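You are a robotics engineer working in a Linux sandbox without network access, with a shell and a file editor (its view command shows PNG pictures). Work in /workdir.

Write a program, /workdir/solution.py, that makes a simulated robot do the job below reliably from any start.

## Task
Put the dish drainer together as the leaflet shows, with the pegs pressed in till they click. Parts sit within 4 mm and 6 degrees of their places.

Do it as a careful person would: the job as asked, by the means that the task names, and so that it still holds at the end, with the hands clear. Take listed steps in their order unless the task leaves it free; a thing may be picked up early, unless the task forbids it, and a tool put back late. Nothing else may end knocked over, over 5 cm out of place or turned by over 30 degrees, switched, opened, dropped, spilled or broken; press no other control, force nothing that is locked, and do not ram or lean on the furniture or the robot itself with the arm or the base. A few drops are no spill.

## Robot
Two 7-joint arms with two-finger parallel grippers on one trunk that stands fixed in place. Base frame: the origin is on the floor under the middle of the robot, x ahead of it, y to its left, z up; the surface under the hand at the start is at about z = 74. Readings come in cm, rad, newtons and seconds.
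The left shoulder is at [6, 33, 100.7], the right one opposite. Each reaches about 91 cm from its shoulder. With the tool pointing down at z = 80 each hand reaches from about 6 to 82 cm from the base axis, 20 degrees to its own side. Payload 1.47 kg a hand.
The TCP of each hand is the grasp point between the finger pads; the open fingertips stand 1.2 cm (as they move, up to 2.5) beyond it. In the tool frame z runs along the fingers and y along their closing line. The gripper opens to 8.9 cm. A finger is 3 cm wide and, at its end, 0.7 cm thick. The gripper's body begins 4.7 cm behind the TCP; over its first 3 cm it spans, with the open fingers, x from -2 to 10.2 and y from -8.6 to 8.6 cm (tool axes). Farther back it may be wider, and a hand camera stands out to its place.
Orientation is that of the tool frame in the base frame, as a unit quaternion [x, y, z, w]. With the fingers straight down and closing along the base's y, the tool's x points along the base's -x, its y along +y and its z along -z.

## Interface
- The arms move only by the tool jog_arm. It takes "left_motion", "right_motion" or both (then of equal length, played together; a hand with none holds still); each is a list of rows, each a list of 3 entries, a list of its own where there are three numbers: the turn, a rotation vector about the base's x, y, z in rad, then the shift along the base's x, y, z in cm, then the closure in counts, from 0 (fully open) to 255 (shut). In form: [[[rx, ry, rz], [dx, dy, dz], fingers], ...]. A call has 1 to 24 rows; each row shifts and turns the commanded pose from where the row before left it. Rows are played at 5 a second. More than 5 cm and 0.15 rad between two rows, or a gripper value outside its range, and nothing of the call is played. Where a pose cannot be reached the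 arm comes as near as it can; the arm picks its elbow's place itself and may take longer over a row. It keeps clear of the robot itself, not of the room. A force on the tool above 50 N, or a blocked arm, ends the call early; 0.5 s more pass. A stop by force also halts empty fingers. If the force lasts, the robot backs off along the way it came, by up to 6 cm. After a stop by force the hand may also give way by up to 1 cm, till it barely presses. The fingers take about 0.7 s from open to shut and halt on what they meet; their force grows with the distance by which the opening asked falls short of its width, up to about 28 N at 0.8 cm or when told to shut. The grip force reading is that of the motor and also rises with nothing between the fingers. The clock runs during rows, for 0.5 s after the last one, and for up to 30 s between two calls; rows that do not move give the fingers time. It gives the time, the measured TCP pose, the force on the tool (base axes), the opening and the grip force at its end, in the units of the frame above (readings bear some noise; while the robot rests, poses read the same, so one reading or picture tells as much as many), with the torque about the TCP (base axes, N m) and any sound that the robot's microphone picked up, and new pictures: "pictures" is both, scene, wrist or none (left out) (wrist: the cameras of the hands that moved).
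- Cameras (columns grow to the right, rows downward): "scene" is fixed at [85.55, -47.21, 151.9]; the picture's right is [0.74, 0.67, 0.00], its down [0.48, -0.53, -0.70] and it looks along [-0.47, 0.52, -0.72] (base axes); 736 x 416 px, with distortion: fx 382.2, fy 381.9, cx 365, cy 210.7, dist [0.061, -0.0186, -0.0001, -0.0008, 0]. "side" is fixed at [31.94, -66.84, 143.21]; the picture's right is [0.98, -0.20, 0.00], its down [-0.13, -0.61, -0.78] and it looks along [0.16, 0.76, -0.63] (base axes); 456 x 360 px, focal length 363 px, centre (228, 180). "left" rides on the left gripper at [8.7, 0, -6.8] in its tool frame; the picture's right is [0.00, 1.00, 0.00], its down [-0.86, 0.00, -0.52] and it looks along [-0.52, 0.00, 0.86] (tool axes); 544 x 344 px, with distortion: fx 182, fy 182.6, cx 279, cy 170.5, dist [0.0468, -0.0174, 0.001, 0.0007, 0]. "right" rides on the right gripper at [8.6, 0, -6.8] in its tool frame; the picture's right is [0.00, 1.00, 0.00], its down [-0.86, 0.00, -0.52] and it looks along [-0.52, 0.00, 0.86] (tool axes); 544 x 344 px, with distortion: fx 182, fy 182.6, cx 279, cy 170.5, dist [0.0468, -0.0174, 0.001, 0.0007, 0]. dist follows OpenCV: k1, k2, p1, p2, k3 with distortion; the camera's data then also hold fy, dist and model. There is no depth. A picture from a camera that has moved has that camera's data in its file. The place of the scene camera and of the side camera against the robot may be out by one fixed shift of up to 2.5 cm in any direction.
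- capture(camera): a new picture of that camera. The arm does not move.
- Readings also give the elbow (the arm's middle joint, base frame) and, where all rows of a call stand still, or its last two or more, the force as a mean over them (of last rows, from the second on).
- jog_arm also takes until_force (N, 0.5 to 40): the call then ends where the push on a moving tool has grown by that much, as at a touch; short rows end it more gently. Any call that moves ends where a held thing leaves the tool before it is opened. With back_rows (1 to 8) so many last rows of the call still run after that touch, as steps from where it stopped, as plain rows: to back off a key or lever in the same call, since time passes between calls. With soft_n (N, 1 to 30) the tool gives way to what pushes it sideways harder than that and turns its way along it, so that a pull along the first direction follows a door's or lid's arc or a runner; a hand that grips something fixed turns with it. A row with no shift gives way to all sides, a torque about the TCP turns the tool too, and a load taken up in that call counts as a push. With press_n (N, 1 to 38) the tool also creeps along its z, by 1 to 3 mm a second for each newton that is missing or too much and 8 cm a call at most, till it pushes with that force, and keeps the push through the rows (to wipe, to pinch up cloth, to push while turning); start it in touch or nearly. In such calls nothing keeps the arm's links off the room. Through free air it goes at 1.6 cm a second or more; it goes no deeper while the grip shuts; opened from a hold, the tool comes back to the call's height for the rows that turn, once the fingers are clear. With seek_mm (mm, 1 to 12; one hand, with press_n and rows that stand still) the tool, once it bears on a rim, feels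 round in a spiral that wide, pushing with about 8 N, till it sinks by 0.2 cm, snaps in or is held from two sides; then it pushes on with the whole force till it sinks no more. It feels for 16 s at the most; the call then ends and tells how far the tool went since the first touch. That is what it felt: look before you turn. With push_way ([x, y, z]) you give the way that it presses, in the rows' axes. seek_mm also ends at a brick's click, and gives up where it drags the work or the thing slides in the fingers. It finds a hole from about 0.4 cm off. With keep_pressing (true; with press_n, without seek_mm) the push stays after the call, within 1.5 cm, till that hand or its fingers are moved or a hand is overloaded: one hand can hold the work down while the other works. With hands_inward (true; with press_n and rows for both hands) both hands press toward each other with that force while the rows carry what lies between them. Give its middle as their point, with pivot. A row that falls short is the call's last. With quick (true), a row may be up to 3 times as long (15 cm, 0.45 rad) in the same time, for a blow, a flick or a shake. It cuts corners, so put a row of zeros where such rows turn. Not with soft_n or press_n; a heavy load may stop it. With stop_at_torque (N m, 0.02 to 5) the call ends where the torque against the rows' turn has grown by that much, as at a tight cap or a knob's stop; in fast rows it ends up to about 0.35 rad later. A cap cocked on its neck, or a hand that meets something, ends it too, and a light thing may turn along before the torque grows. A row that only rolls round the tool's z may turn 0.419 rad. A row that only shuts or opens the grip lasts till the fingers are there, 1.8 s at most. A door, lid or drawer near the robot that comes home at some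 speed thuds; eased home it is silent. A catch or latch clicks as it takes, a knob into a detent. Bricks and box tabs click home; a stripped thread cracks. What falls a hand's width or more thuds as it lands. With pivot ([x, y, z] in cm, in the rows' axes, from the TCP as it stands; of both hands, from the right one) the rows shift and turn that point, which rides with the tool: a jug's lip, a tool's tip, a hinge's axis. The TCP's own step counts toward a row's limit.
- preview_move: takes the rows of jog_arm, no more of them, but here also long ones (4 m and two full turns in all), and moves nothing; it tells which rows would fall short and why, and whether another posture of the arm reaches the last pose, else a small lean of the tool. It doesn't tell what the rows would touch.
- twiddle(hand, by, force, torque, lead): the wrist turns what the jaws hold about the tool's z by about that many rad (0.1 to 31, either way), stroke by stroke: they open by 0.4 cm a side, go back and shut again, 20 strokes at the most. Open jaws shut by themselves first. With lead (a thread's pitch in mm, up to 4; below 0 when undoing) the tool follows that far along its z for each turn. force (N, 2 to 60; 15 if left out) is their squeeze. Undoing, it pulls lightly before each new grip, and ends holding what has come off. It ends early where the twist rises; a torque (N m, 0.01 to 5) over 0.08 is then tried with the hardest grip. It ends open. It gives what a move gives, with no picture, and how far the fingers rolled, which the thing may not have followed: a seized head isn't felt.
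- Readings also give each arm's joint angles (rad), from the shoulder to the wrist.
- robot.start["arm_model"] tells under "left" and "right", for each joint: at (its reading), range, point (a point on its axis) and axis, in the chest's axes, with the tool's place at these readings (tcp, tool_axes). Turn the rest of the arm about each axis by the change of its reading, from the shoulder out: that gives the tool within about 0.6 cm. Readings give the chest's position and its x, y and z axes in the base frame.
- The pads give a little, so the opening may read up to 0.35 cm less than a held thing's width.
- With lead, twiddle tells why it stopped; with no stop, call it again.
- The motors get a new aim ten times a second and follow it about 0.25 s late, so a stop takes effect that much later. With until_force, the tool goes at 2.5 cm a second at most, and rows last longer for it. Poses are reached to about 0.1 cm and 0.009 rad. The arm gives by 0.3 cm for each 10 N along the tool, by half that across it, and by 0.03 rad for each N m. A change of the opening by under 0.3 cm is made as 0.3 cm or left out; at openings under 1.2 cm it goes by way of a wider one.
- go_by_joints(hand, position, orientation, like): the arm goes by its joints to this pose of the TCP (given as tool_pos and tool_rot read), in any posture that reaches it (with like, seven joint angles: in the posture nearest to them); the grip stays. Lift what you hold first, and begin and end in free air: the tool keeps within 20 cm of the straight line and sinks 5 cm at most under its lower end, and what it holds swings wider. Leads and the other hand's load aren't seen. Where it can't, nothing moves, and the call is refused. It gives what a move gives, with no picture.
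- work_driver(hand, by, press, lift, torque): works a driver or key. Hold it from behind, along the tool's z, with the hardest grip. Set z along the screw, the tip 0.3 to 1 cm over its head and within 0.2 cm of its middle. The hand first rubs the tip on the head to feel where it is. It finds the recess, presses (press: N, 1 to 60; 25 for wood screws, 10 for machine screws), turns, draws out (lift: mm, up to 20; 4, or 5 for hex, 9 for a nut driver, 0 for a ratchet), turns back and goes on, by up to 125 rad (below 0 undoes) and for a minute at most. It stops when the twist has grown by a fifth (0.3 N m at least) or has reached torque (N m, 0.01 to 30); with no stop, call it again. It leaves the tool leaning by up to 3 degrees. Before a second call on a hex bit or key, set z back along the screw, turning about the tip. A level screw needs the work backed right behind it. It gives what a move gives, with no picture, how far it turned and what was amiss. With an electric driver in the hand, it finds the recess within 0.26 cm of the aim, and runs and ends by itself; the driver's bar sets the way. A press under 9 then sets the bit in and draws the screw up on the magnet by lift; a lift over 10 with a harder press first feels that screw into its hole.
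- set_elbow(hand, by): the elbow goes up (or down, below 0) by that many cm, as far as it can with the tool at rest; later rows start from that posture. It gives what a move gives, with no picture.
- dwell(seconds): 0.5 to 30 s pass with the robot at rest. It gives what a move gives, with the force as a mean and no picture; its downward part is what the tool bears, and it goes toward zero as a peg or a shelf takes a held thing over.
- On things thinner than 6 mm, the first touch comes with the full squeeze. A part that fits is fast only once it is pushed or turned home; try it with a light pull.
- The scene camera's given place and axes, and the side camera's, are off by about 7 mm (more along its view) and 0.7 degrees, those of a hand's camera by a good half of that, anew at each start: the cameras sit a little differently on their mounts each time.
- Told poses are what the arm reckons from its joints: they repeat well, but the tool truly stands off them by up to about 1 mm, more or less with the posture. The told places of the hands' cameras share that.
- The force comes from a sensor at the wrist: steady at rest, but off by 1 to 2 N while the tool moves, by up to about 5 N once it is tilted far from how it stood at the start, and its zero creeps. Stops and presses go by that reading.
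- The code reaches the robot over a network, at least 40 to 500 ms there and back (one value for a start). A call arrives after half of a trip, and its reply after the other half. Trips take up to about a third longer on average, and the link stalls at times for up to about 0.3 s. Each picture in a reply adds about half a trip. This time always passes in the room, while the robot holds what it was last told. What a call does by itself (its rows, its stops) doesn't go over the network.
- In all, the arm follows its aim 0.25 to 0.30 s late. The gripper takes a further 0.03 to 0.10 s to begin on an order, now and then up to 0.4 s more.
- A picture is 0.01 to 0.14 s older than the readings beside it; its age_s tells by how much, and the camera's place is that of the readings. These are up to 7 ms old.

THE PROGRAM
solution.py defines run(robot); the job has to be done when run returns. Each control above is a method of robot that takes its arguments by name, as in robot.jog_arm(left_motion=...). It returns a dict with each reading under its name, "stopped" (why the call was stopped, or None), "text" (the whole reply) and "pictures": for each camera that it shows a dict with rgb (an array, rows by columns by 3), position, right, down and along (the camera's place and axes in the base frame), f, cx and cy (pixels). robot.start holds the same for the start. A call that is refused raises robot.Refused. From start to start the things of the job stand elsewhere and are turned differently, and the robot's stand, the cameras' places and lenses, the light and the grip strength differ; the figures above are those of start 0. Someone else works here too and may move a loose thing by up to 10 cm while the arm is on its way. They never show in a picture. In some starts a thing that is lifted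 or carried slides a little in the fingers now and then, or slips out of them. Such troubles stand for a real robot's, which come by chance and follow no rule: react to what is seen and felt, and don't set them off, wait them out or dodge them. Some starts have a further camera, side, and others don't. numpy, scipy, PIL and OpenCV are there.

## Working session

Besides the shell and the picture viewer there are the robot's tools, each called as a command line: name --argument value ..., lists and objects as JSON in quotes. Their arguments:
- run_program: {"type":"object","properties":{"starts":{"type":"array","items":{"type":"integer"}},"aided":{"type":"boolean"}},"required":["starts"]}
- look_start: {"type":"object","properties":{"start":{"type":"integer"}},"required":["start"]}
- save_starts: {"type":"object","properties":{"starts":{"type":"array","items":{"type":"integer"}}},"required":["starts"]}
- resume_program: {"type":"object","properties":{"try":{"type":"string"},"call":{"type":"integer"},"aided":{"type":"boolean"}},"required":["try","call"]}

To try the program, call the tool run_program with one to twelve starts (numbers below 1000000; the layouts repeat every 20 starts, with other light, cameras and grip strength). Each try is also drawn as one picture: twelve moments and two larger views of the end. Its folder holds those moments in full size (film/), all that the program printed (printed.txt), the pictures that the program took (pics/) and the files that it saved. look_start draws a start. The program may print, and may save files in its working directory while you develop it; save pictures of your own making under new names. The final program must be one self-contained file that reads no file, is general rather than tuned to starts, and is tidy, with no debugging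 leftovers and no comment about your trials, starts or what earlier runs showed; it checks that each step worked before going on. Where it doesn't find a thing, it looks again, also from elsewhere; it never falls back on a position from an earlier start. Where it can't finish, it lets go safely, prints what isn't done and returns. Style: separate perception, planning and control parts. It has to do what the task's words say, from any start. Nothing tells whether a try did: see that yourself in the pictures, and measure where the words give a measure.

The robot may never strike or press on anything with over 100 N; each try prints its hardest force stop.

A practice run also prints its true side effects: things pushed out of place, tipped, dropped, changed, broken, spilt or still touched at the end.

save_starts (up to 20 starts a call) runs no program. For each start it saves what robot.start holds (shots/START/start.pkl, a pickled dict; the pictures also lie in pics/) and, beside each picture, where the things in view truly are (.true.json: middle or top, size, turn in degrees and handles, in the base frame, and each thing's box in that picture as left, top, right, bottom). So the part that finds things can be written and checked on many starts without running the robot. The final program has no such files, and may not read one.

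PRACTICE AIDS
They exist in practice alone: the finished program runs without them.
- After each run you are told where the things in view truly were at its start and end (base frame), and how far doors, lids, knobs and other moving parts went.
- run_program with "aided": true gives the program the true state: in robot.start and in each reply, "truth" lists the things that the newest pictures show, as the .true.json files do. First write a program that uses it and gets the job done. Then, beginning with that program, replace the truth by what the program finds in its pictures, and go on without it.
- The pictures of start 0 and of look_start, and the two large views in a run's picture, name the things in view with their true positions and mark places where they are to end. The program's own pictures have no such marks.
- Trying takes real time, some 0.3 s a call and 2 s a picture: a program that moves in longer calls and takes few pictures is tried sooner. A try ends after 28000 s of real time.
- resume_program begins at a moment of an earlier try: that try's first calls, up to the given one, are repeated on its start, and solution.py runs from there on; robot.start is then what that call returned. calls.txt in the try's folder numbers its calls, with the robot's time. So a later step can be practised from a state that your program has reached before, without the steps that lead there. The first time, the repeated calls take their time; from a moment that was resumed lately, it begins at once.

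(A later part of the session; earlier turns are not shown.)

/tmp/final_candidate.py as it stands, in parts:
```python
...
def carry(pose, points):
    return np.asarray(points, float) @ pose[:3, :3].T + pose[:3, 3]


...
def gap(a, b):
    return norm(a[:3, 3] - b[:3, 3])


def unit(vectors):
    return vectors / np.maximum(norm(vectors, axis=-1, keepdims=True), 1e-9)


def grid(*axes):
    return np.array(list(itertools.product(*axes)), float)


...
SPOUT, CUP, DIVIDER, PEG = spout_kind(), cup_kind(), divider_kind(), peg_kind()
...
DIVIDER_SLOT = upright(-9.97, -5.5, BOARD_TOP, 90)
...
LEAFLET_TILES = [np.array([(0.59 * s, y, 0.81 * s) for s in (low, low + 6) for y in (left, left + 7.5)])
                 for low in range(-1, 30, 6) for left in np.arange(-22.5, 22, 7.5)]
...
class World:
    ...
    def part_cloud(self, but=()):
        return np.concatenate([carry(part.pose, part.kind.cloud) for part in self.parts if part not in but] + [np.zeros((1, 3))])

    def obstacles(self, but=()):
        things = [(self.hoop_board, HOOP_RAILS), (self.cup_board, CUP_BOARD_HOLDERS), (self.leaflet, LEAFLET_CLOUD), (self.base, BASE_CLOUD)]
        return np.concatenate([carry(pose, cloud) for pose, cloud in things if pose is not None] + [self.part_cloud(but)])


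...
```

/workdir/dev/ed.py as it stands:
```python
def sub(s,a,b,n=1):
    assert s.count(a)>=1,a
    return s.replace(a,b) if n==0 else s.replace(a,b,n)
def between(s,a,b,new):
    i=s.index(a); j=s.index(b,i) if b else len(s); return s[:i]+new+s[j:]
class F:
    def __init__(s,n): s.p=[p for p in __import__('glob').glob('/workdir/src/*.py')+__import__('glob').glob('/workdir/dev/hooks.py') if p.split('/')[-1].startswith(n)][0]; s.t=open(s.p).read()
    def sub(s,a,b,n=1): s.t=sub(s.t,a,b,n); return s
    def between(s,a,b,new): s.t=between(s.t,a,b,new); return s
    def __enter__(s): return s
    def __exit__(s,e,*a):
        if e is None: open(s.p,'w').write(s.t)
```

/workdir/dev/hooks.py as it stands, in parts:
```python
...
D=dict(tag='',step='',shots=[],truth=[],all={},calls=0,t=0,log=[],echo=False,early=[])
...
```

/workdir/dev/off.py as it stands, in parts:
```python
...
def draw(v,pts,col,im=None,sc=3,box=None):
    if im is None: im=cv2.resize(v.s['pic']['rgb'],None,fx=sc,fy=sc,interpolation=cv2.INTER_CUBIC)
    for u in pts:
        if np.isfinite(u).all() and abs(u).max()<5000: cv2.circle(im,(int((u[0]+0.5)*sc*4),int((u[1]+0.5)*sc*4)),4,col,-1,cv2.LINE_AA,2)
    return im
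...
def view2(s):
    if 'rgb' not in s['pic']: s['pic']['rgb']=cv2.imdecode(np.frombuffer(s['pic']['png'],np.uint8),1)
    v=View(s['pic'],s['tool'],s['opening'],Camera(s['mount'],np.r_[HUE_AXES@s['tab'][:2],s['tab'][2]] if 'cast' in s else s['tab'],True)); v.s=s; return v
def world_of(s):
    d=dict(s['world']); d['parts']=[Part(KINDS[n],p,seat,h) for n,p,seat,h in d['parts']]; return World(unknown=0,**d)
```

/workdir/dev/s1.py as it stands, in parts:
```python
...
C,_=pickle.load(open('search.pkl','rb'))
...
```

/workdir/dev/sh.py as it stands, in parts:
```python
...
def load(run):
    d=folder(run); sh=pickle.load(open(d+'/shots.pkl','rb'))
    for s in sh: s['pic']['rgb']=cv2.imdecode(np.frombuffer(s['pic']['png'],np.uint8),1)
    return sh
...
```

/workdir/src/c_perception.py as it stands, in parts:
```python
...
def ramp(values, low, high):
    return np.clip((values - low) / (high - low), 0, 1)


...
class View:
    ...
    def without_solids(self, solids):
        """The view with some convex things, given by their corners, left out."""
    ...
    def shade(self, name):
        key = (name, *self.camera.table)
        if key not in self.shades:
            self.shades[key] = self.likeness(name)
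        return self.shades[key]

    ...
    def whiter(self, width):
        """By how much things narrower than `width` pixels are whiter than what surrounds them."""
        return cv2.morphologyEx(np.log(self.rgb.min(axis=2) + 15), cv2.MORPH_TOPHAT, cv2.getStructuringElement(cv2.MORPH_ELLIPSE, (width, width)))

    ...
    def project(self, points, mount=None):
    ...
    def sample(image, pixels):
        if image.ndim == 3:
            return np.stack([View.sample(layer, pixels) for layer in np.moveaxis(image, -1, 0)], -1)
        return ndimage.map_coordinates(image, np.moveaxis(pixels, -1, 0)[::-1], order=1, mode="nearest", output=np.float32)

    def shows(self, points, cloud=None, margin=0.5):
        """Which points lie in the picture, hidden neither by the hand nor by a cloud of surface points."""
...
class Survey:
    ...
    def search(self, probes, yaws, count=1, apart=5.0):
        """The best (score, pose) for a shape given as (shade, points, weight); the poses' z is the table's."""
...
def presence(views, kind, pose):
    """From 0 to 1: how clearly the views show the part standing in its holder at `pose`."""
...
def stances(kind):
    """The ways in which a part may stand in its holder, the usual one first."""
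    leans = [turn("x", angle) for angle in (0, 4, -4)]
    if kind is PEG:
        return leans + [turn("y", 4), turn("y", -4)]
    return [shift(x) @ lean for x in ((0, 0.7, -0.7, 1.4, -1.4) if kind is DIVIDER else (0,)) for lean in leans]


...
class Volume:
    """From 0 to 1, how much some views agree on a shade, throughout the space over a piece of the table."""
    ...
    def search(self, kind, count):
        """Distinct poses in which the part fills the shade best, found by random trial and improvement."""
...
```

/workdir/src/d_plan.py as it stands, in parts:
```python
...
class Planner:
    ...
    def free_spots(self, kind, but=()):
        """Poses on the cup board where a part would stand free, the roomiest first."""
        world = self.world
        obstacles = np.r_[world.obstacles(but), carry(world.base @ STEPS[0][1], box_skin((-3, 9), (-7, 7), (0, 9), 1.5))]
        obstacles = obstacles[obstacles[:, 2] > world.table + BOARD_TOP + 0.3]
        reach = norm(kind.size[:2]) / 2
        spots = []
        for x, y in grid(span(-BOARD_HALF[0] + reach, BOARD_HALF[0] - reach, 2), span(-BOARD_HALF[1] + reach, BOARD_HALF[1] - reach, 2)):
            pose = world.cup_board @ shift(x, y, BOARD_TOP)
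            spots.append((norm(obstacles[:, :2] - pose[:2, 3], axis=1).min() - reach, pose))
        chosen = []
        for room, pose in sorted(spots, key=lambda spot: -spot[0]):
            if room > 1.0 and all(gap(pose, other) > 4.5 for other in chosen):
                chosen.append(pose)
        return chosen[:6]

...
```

View /tmp/v.png

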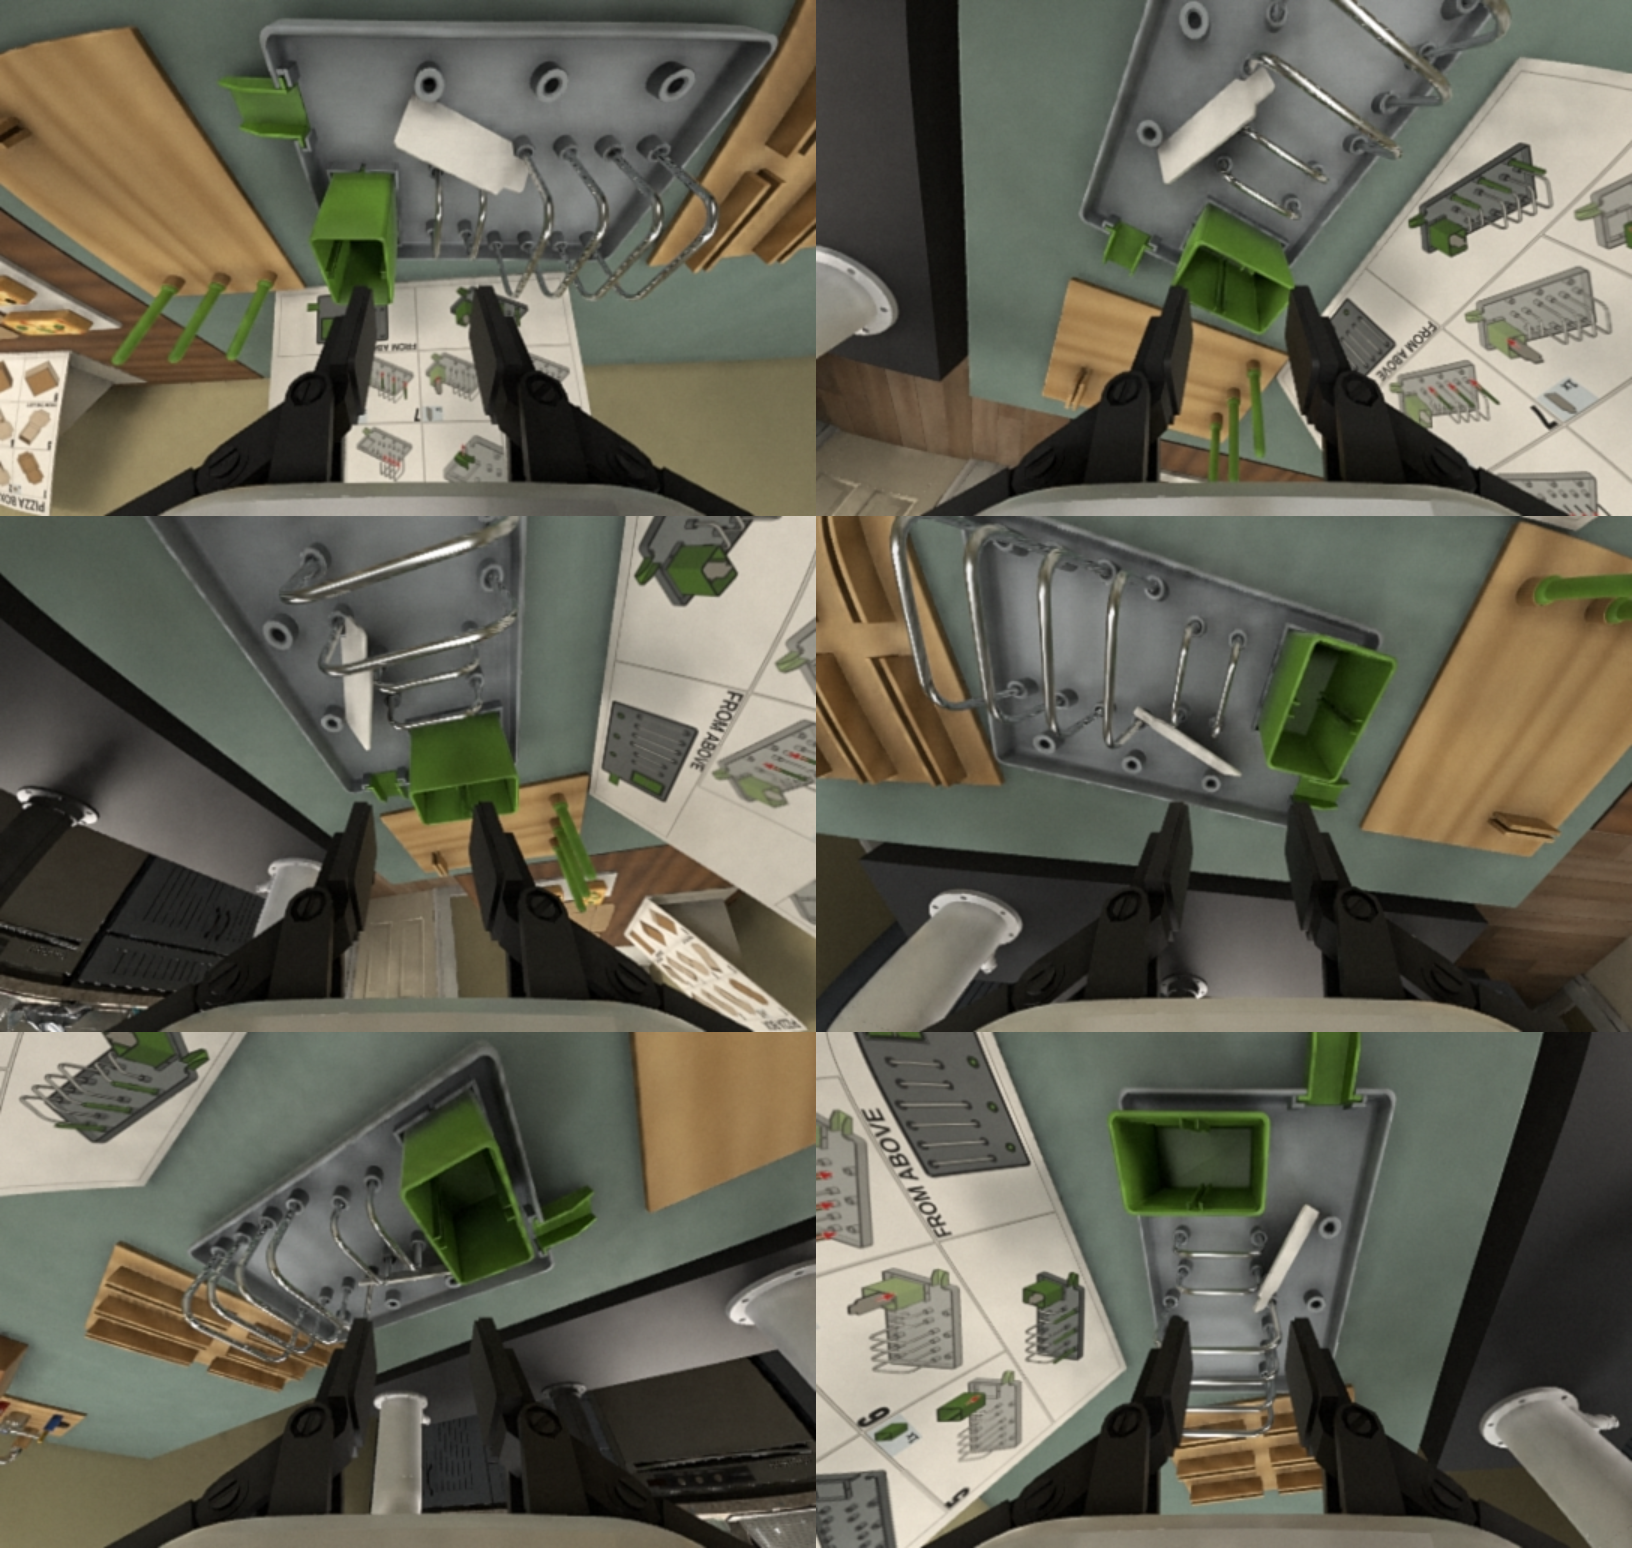

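```bash
cd /workdir/dev; export OMP_NUM_THREADS=1; sed -n '/^class View/,/^def peaks/p' ../src/c_perception.py; cat > v4.py <<'E'
from off import *
sh=load('35.33'); ss=[s for s in sh if 1013<s['call']<1029]; w=world_of(ss[-1]); vs=[view2(s) for s in ss]
leaflet=carry(w.leaflet,LEAFLET_TILES); vs=[v.without_solids(leaflet) for v in vs]
V=Volume(vs,w,'cream',np.array([46,0,76.]),22); P=V.search(DIVIDER,6)
for p in P: print(carry(p,DIVIDER.middle),p[:3,1])
ims=[np.dstack([(v.shade('cream')*200*v.free+30*v.free).astype(np.uint8)]*3) for v in vs]
for v,im in zip(vs,ims):
    for p,c in zip(P,[(255,0,0),(0,255,0),(0,0,255)]): draw(v,v.project(carry(p,DIVIDER.core)),c,im,1)
top=cv2.resize(np.dstack([(V.values.max(2)*255).astype(np.uint8)]*3),(344,344)); top=np.hstack([top,np.zeros((344,200,3),np.uint8)])
ims+=[top,top*0,top*0]
cv2.imwrite('/tmp/v.png',np.vstack([np.hstack(ims[i:i+3]) for i in range(0,9,3)])[...,::-1])
E
python3 v4.py
```

```text
class View:
    """A picture from a hand's camera, with the pose that it was taken from."""

    def __init__(self, picture, tool, opening, camera):
        axes = np.c_[picture["right"], picture["down"], picture["along"]]
        self.told = frame(Rotation.from_matrix(axes).as_matrix(), picture["position"])
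        self.camera = camera
        self.focal = np.array([picture["f"], picture.get("fy", picture["f"])])
        self.centre = np.array([picture["cx"], picture["cy"]])
        self.distortion = picture.get("dist", (0, 0, 0, 0, 0))
        self.rgb = cv2.GaussianBlur(picture["rgb"].astype(np.float32), (0, 0), 0.6)
        self.light = cv2.GaussianBlur(130 * (picture["rgb"] / np.float32(130)) ** 2.2, (0, 0), 0.6)
        self.grey = np.log(self.rgb.mean(axis=2) + 8)
        red, green, blue = np.moveaxis(np.log(self.rgb + 4), -1, 0)
        self.hue = np.stack([green - red, green - blue], -1) @ HUE_AXES.T
        self.tool = tool
        self.free = np.pad(np.ones(np.array(self.grey.shape) - 4, np.uint8), 2)     # 1 where the picture is of use
        self.free = self.without_hand(tool, gripper_boxes(opening)[:17]).free
        self.shades = {}

    @property
    def eye(self):
        return (self.told @ self.camera.mount)[:3, 3]

    def moved(self, change):
        view = copy.copy(self)
        view.told = change @ self.told
        return view

    def without_solids(self, solids):
        """The view with some convex things, given by their corners, left out."""
        view, covered = copy.copy(self), np.zeros_like(self.free)
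        for corners in solids:
            if carry(inv(self.told), corners)[:, 2].max() > 0:
                cv2.fillConvexPoly(covered, cv2.convexHull(np.clip(self.project(corners), -3000, 3000).astype(np.int32)), 1)
        view.free = self.free * (1 - cv2.dilate(covered, np.ones((5, 5), np.uint8)))
        return view

    def without_hand(self, tool, boxes):
        return self.without_solids([carry(tool, grid(*box.T)) for box in boxes])

    def without(self, points):
        """The view with the things at these points left out."""
        view = copy.copy(self)
        view.free = self.free.copy()
        for (u, v), scale in zip(np.clip(self.project(points), -3000, 3000), self.scale(points)):
            cv2.circle(view.free, (round(u), round(v)), math.ceil(min(0.33 * scale, 12)), 0, -1)
        return view

    def shade(self, name):
        key = (name, *self.camera.table)
        if key not in self.shades:
            self.shades[key] = self.likeness(name)
        return self.shades[key]

    def likeness(self, name):
        """How much each pixel looks like the named stuff, from 0 to 1."""
        greener, warmer = np.moveaxis(self.hue - self.camera.table[:2], -1, 0)
        smooth, lighter = cv2.GaussianBlur(greener, (0, 0), 1.0), self.grey - self.camera.table[2]
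        neutral = ramp(abs(smooth + 0.11), 0.08, 0.05) * ramp(abs(warmer), 0.33, 0.23)
        return {"green": lambda: ramp(1.1 * greener - 0.2 * warmer, 0.09, 0.29) * ramp(0.6 * greener + 0.8 * warmer, 0.12, 0.32),
                "wood": lambda: ramp(warmer, 0.18, 0.3) * ramp(greener, 0.18, 0.06) * ramp(lighter, -0.7, -0.4),
                "table": lambda: ramp(abs(smooth), 0.07, 0.04) * ramp(abs(warmer), 0.33, 0.23) * ramp(lighter, -0.9, -0.6),
                "base": lambda: neutral * ramp(lighter, -0.8, -0.6),
                "paper": lambda: neutral * ramp(lighter, -0.1, 0.25),
                "metal": lambda: ramp(smooth, -0.03, -0.07) * ramp(warmer, 0.26, 0.12),
                "chrome": lambda: ramp(over_grain(self.whiter(7)), 0, 0.2) ** 0.6 * ramp(warmer, 0.34, 0.2),
                "cream": lambda: ramp(self.whiter(61), 0.2, 0.4) * ramp(warmer, 0.34, 0.2)}[name]().astype(np.float32)

    def whiter(self, width):
        """By how much things narrower than `width` pixels are whiter than what surrounds them."""
        return cv2.morphologyEx(np.log(self.rgb.min(axis=2) + 15), cv2.MORPH_TOPHAT, cv2.getStructuringElement(cv2.MORPH_ELLIPSE, (width, width)))

    def scale(self, points):
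        """Pixels to the cm at the points."""
        return self.focal[0] / np.maximum(carry(inv(self.told @ self.camera.mount), points)[:, 2], 1.0)

    def project(self, points, mount=None):
        local = carry(inv(self.told @ (self.camera.mount if mount is None else mount)), points)
        x, y = np.moveaxis(local[..., :2] / np.maximum(local[..., 2:], 0.3), -1, 0)
        k1, k2, p1, p2, k3 = self.distortion
        r = np.minimum(x * x + y * y, 3.6)
        gain = 1 + r * (k1 + r * (k2 + r * k3))
        bent = np.stack([x * gain + 2 * p1 * x * y + p2 * (r + 2 * x * x), y * gain + p1 * (r + 2 * y * y) + 2 * p2 * x * y], -1)
        return bent * self.focal + self.centre

    @staticmethod
    def sample(image, pixels):
        if image.ndim == 3:
            return np.stack([View.sample(layer, pixels) for layer in np.moveaxis(image, -1, 0)], -1)
        return ndimage.map_coordinates(image, np.moveaxis(pixels, -1, 0)[::-1], order=1, mode="nearest", output=np.float32)

    def shows(self, points, cloud=None, margin=0.5):
        """Which points lie in the picture, hidden neither by the hand nor by a cloud of surface points."""
        seen = self.sample(self.free, self.project(points)) > 0.99
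        if cloud is not None and len(cloud) and seen.any():
            rays, others = points[seen] - self.eye, cloud - self.eye
            lengths = norm(rays, axis=1)[:, None]
            along = (rays / lengths) @ others.T
            across = (others ** 2).sum(axis=1) - along ** 2
            seen[seen] = ~((across < margin ** 2) & (along > 0) & (along < lengths - 0.3)).any(axis=1)
        return seen


def peaks(rows):
[47.637 -2.174 76.773] [0.24  0.897 0.372]
[51.35  21.045 76.05 ] [0.003 0.985 0.172]
[52.114 20.991 76.146] [-0.013 -0.965 -0.263]
[51.402 20.073 76.199] [0.049 0.775 0.63 ]
[47.252 -2.184 77.185] [ 0.152  0.988 -0.042]
[52.013 19.851 76.407] [0.097 0.73  0.676]
```

View /tmp/v.png

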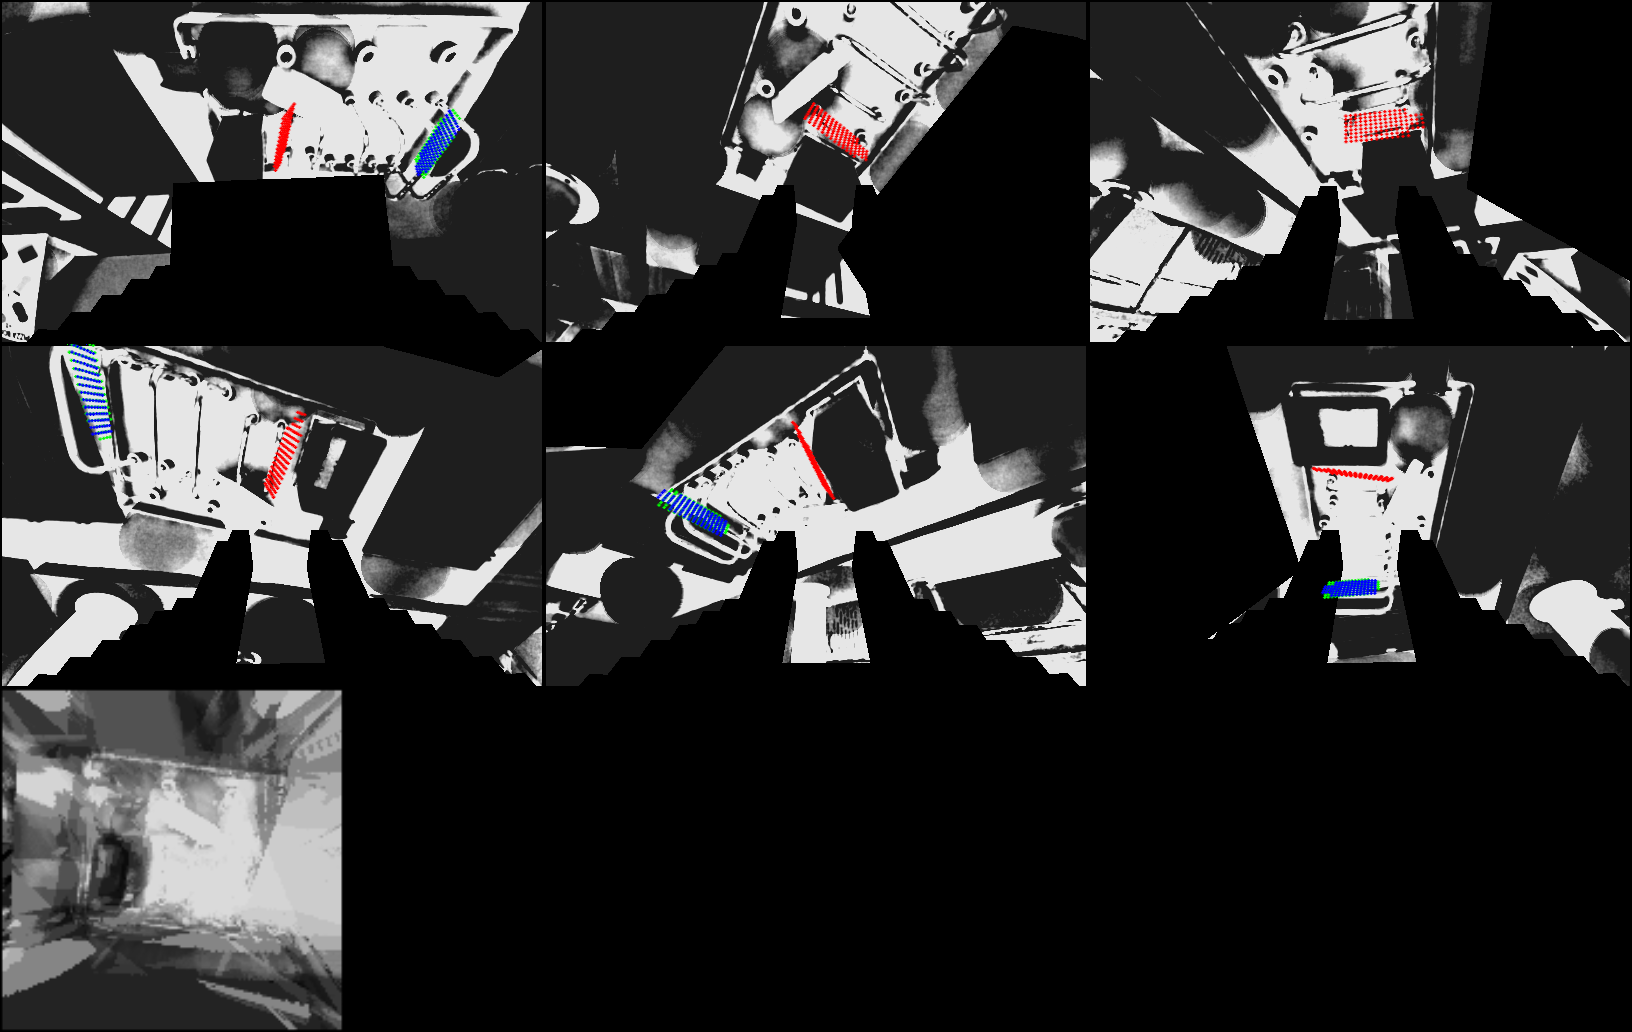

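```bash
cd /workdir/dev; export OMP_NUM_THREADS=1; cat sh.py | head -20; cat s1.py; cat > v5.py <<'E'
from off import *
import glob
rows=[]
for f in sorted(glob.glob('../runs/0[23]*/shots.pkl')):
    run=f.split('/')[2]
    try: sh=pickle.load(open(f,'rb'))
    except Exception: continue
    if len(sh)<60 or 'mount' not in sh[0] or 'cast' in sh[0]: continue
    A=[];B=[];Wd=[]
    for s in sh[::2]:
        if not s['world'] or s['world']['base'] is None or not any(t in s['tag'] for t in('div','end','cup_see','spo_see','peg_pre')): continue
        w=world_of(s); d=[p for p in w.parts if p.kind is DIVIDER and p.seat is None]
        pose=s['tool']@s['held'] if s['kind']=='divider' else d[0].pose if d else None
        v=view2(s); img=np.dstack([v.hue-v.camera.table[:2],v.grey-v.camera.table[2]])
        if pose is not None and abs(unit(v.eye-pose[:3,3])@pose[:3,1])>.35:
            q=carry(pose,grid((-1,0,1),(0,),(4,5,6,7))); q=q[v.shows(q,w.part_cloud(d))]
            if len(q)>5: A.append(np.median(v.sample(img,v.project(q)),0))
        q=carry(w.base,grid(range(-13,8,3),(-5,1,4),(.88,))); q=q[v.shows(q,w.obstacles())]
        if len(q)>5: B.append(np.percentile(v.sample(img,v.project(q)),(50,90),axis=0))
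    if A and B:
        A=np.array(A);B=np.array(B); rows.append((run,A,B))
        print(run,len(A),'div g/w',np.median(A[:,:2],0).round(2),'light',np.percentile(A[:,2],(0,25,50,100)).round(2),'| base',np.median(B[:,0,:2],0).round(2),np.percentile(B[:,0,2],(0,50,100)).round(2),B[:,1,2].max().round(2))
E
time python3 v5.py
```

```text
import pickle,cv2,numpy as np,sys,re,glob
sys.path.insert(0,'/workdir/dev')
from mont import montage
def folder(run):
    a=str(run).split('.'); return glob.glob(f'/workdir/runs/{int(a[0]):03d}_start'+(a[1] if len(a)>1 else '*'))[0]
def load(run):
    d=folder(run); sh=pickle.load(open(d+'/shots.pkl','rb'))
    for s in sh: s['pic']['rgb']=cv2.imdecode(np.frombuffer(s['pic']['png'],np.uint8),1)
    return sh
if __name__=='__main__':
    sel=[s for s in load(sys.argv[1]) if re.fullmatch(sys.argv[2],s['tag'])]
    n=int(sys.argv[3]); sc=float(sys.argv[4]); crop=list(map(int,sys.argv[5].split(','))) if len(sys.argv)>5 else [0,0,9999,9999]
    montage([cv2.resize(s['pic']['rgb'][crop[1]:crop[3],crop[0]:crop[2]],None,fx=sc,fy=sc,interpolation=cv2.INTER_CUBIC) for s in sel],n,'/tmp/a.png',[s['tag'] for s in sel])
from off import *
import off
from multiprocessing import Pool
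D['echo']=False
C,_=pickle.load(open('search.pkl','rb'))
def spot_of(g):
    A=np.zeros((3,3)); b=np.zeros(3)
    for s in g:
        d=rotation(np.array(s['pic']['right'])*math.radians(VIEW_AIM))@np.array(s['pic']['along']); M=np.eye(3)-np.outer(d,d); A+=M; b+=M@np.array(s['pic']['position'])
    return np.linalg.solve(A,b)
def case(i):
    name,g,t=C[i]; return world_of(g[0]),[view2(s) for s in g],KN[t['name']][0],np.array(t['centre']),spot_of(g),g[0]['tag'].endswith('close')
def one(i):
    w,vs,k,c,spot,close=case(i); t0=time.time()
    if close and norm((spot-c)[:2])>7: spot=c+(2,2,0)
    f=find_anyhow(vs,w,k,spot,10 if close else 22); e=norm(carry(f.pose,k.middle)-c)
    return i,close,e,f.share,f.matched,time.time()-t0
if __name__=='__main__':
    idx=[i for i in range(len(C)) if re.search(sys.argv[1],C[i][2]['name']) and i not in (38,69,71)]
    R=Pool(2).map(one,idx,1)
    for cl in (False,True):
        print('close' if cl else 'search',' '.join(f"{i}:{s:.2f}"+(f'(X{e:.0f})' if e>0.7 else '') for i,c,e,s,m,t in R if c==cl))
    print('time',np.mean([r[-1] for r in R]))
025_start109 1 div g/w [-0.14  0.06] light [0.72 0.72 0.72 0.72] | base [-0.12  0.04] [0.04 0.29 0.45] 0.57
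025_start125 2 div g/w [-0.08  0.14] light [-0.38 -0.28 -0.19 -0.  ] | base [-0.11 -0.02] [-0.06 -0.02  0.06] 0.14
025_start146 2 div g/w [-0.08  0.22] light [0.03 0.04 0.04 0.04] | base [-0.11 -0.02] [-0.27  0.01  0.22] 0.31
025_start22 1 div g/w [-0.12  0.11] light [0.39 0.39 0.39 0.39] | base [-0.12 -0.02] [0.   0.13 0.43] 0.45
025_start63 2 div g/w [-0.1   0.12] light [0.18 0.33 0.49 0.8 ] | base [-0.11 -0.02] [-0.1   0.08  0.24] 0.27
025_start89 1 div g/w [-0.12  0.05] light [0.85 0.85 0.85 0.85] | base [-0.12 -0.03] [0.01 0.15 0.33] 0.38
027_start20 5 div g/w [-0.09  0.23] light [0.08 0.1  0.13 0.15] | base [-0.11 -0.02] [0.07 0.19 0.27] 0.35
027_start21 18 div g/w [-0.12  0.05] light [0.09 0.43 0.48 0.54] | base [-0.11 -0.01] [-0.23  0.06  0.35] 0.37
027_start47 34 div g/w [-0.12  0.05] light [0.04 0.38 0.46 0.6 ] | base [-0.12 -0.02] [-0.07  0.07  0.27] 0.31
029_start47 8 div g/w [-0.12  0.04] light [0.13 0.43 0.48 0.61] | base [-0.12 -0.02] [-0.02  0.08  0.16] 0.21
030_start11 2 div g/w [-0.1   0.09] light [-0.14 -0.03  0.07  0.28] | base [-0.12 -0.02] [-0.06  0.11  0.21] 0.26
030_start12 2 div g/w [-0.1   0.19] light [0.13 0.15 0.18 0.23] | base [-0.11 -0.01] [-0.14  0.06  0.18] 0.26
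030_start13 1 div g/w [-0.09  0.23] light [-0.17 -0.17 -0.17 -0.17] | base [-0.12 -0.02] [-0.04  0.07  0.19] 0.22
030_start14 2 div g/w [-0.11  0.18] light [-0.13 -0.08 -0.03  0.07] | base [-0.12 -0.02] [-0.24  0.09  0.29] 0.33
030_start18 1 div g/w [-0.13  0.1 ] light [0.56 0.56 0.56 0.56] | base [-0.12 -0.02] [-0.1   0.09  0.38] 0.41
030_start19 3 div g/w [-0.09  0.25] light [-0.18 -0.18 -0.17 -0.11] | base [-0.11 -0.02] [-0.25 -0.04  0.13] 0.15
035_start30 1 div g/w [-0.09  0.22] light [0.13 0.13 0.13 0.13] | base [-0.1  -0.02] [-0.24 -0.09  0.08] 0.12
035_start31 2 div g/w [-0.09  0.19] light [-0.14 -0.05  0.05  0.24] | base [-0.11 -0.02] [-0.06  0.06  0.15] 0.2
035_start32 2 div g/w [-0.07  0.13] light [0.02 0.03 0.04 0.07] | base [-0.11 -0.02] [-0.3  -0.04  0.18] 0.24
035_start33 29 div g/w [-0.12  0.07] light [-0.06  0.33  0.53  0.65] | base [-0.12 -0.02] [-0.23  0.1   0.32] 0.43
035_start35 1 div g/w [-0.07  0.25] light [0.16 0.16 0.16 0.16] | base [-0.11 -0.02] [-0.13 -0.    0.17] 0.21
035_start38 1 div g/w [-0.1   0.22] light [0.17 0.17 0.17 0.17] | base [-0.12 -0.02] [-0.23  0.03  0.3 ] 0.35
035_start39 3 div g/w [-0.07  0.23] light [-0.1  -0.05 -0.01  0.36] | base [-0.12 -0.02] [-0.17  0.01  0.26] 0.31
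real	0m19.800s
user	0m14.570s
sys	0m3.289s
```

```bash
cd /workdir/dev; export OMP_NUM_THREADS=1; python3 s1.py divider; cd ..; PYTHONPATH=dev python3 - <<'E'
from ed import F
with F('c_') as f:
    f.sub("""                "cream": lambda: ramp(self.whiter(61), 0.2, 0.4) * ramp(warmer, 0.34, 0.2)}[name]().astype(np.float32)""",
"""                "cream": lambda: (ramp(self.whiter(61), 0.2, 0.4) * ramp(warmer, 0.34, 0.2) * ramp(smooth, -0.02, -0.06)
                                  * ramp(cv2.GaussianBlur(warmer, (0, 0), 1.0) + 0.1 * lighter, 0.02, 0.06))}[name]().astype(np.float32)""")
E
grep -n cream src/*.py; cd dev; python3 s1.py divider; python3 v4.py
```

```text
search 28:0.69(X23) 56:0.99 58:0.77 60:0.72 64:0.56(X10) 118:0.56(X28) 137:0.99 139:1.00 155:0.98 157:0.99 159:0.99 161:0.99
close 57:0.98 59:0.68 61:0.37(X9) 138:0.98 140:0.98 156:0.95 158:0.95 160:0.92 162:0.94
time 1.9527230262756348
src/b_kit.py:82:    return Kind("divider", "cream", (4.8, 0.3, 11.2), [prism(plate, -0.15, 0.15), prism(tab, -0.15, 0.15)],
src/c_perception.py:92:                "cream": lambda: (ramp(self.whiter(61), 0.2, 0.4) * ramp(warmer, 0.34, 0.2) * ramp(smooth, -0.02, -0.06)
search 28:0.71(X24) 56:0.99 58:0.88 60:0.85 64:0.64(X27) 118:0.67(X19) 137:0.99 139:1.00 155:0.98 157:0.99 159:0.99 161:0.99
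close 57:0.98 59:0.69 61:0.68 138:0.98 140:0.98 156:0.93 158:0.95 160:0.92 162:0.94
time 1.7437293529510498
[41.329  2.277 77.223] [-0.79   0.408  0.458]
[41.188  2.011 77.517] [-0.784  0.386  0.486]
[40.93   1.884 77.287] [ 0.78  -0.425 -0.459]
[40.902  1.976 77.07 ] [ 0.766 -0.431 -0.476]
[41.221  2.12  76.939] [ 0.788 -0.428 -0.443]
[41.104  1.981 77.358] [-0.807  0.411  0.424]
```

View /tmp/v.png

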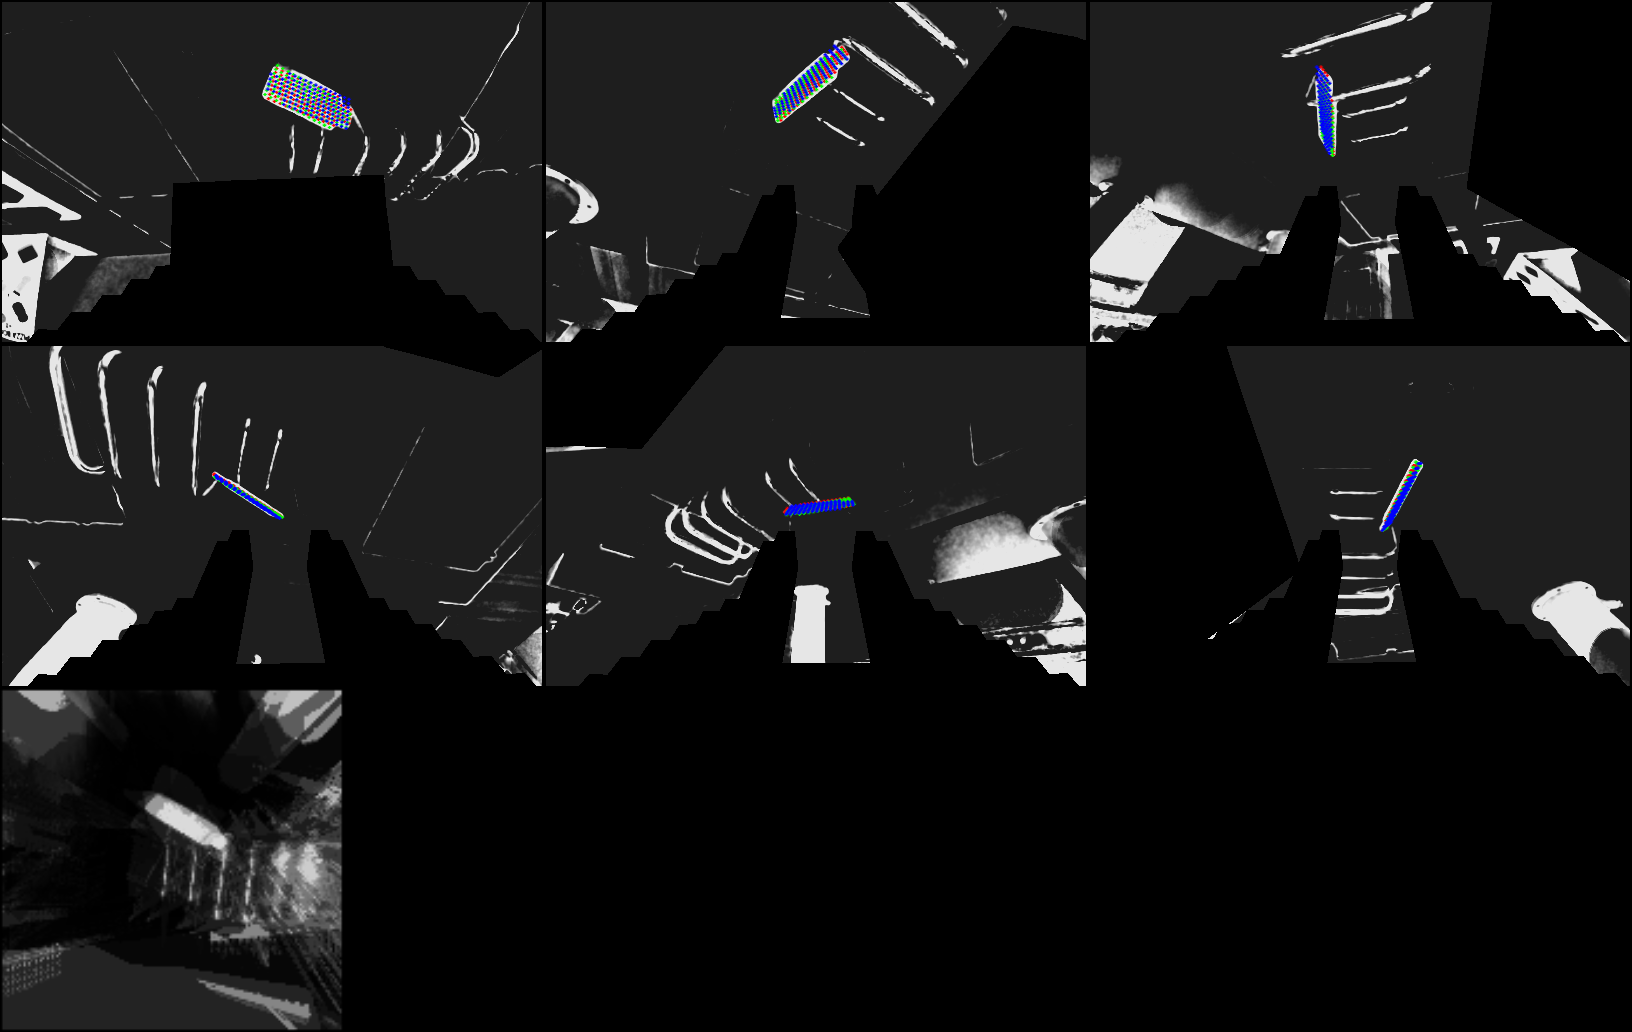

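```bash
cd /workdir/dev; export OMP_NUM_THREADS=1; sed -n '/^def presence/,/^def find_free/p' ../src/c_perception.py; cat > v6.py <<'E'
from off import *
import glob
D['echo']=False
out=[]
for f in sorted(glob.glob('../runs/0[23]*/shots.pkl')):
    sh=pickle.load(open(f,'rb'))
    if len(sh)<60 or 'mount' not in sh[0] or 'cast' in sh[0]: continue
    ws=[s for s in sh if s['world'] and s['world']['cup_board'] is not None]
    b=[s for s in sh if s['tag']=='board'][:10]
    if not ws or len(b)<10: continue
    w=world_of(ws[0]); g=min((b[:5],b[5:]),key=lambda g:gap(g[2]['tool'],w.cup_board))
    vs=[view2(s) for s in g]
    out.append(f"{f.split('/')[2][1:].replace('_start','.')}:{max(presence(vs,DIVIDER,w.cup_board@DIVIDER_SLOT@p) for p in stances(DIVIDER)):.2f}")
print(' '.join(out))
E
python3 v6.py; python3 - <<'E'
from s1 import *
ims=[]
for i in (28,59,61,64,118):
    name,g,t=C[i]; print(i,name,t['centre'],t.get('tilt'))
    row=[]
    for s in g[:6:2]:
        v=view2(s); row.append(draw(v,v.project(np.array([t['centre']])),(255,0,0),sc=1)); 
    ims.append(np.hstack(row))
cv2.imwrite('/tmp/v.png',np.vstack(ims)[...,::-1])
E
```

```text
def presence(views, kind, pose):
    """From 0 to 1: how clearly the views show the part standing in its holder at `pose`."""
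    if kind not in HOOPS:
        fit = fit_part(views, kind, pose, np.eye(4), (0.01, 0.01, 0.001, 0.08, 0.08, 0.03), (0.4, 0.25), above=3.0)
        return fit.share * (fit.matched > 15)
    bar = carry(pose, kind.pieces[0][kind.pieces[0][:, 2] > kind.size[2] - 0.6])
    values = np.concatenate([view.sample(view.shade("metal"), view.project(bar[view.shows(bar)])) for view in views])
    return values.sum() / max(len(values), 15)


def stances(kind):
    """The ways in which a part may stand in its holder, the usual one first."""
    leans = [turn("x", angle) for angle in (0, 4, -4)]
    if kind is PEG:
        return leans + [turn("y", 4), turn("y", -4)]
    return [shift(x) @ lean for x in ((0, 0.7, -0.7, 1.4, -1.4) if kind is DIVIDER else (0,)) for lean in leans]


def parts_in_holders(views, board, kinds, holders):
    """The parts that stand in the given holders of a board."""
    parts = []
    for holder in holders:
        guesses = [(kind, board @ holder @ change, 0.1 * (k > 0)) for kind in kinds for k, change in enumerate(stances(kind))]
        evidence = [presence(views, kind, pose) - doubt for kind, pose, doubt in guesses]
        dbg(' holder', [kind.name for kind in kinds], np.array(evidence))  #DBG
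        if max(evidence) > 0.5:
            parts.append(Part(*guesses[np.argmax(evidence)][:2], in_holder=True))
    return parts


def find_free(views, world, kind, centre, radius):
25.109:0.94 25.125:0.99 25.146:0.91 25.22:0.93 25.41:0.98 25.44:0.90 25.63:0.94 25.89:0.92 27.20:0.97 27.21:0.96 27.28:0.92 27.47:0.94 29.47:0.34 30.10:0.92 30.11:0.91 30.12:0.97 30.13:0.93 30.14:0.96 30.15:0.97 30.16:0.94 30.17:0.95 30.18:0.93 30.19:0.96 35.200:0.93 35.201:0.97 35.30:0.97 35.31:0.87 35.32:0.95 35.33:0.92 35.34:0.96 35.35:0.87 35.36:0.96 35.37:0.95 35.38:0.95 35.39:0.96
28 015_start0 [40.5, -30.9, 80.5] 0
59 022_start125 [31.4, -41.4, 80.5] 3
61 022_start125 [31.4, -41.4, 80.5] 3
64 022_start128 [41.7, -28.5, 80.5] 2
118 027_start20 [40.5, -30.9, 80.5] 0
```

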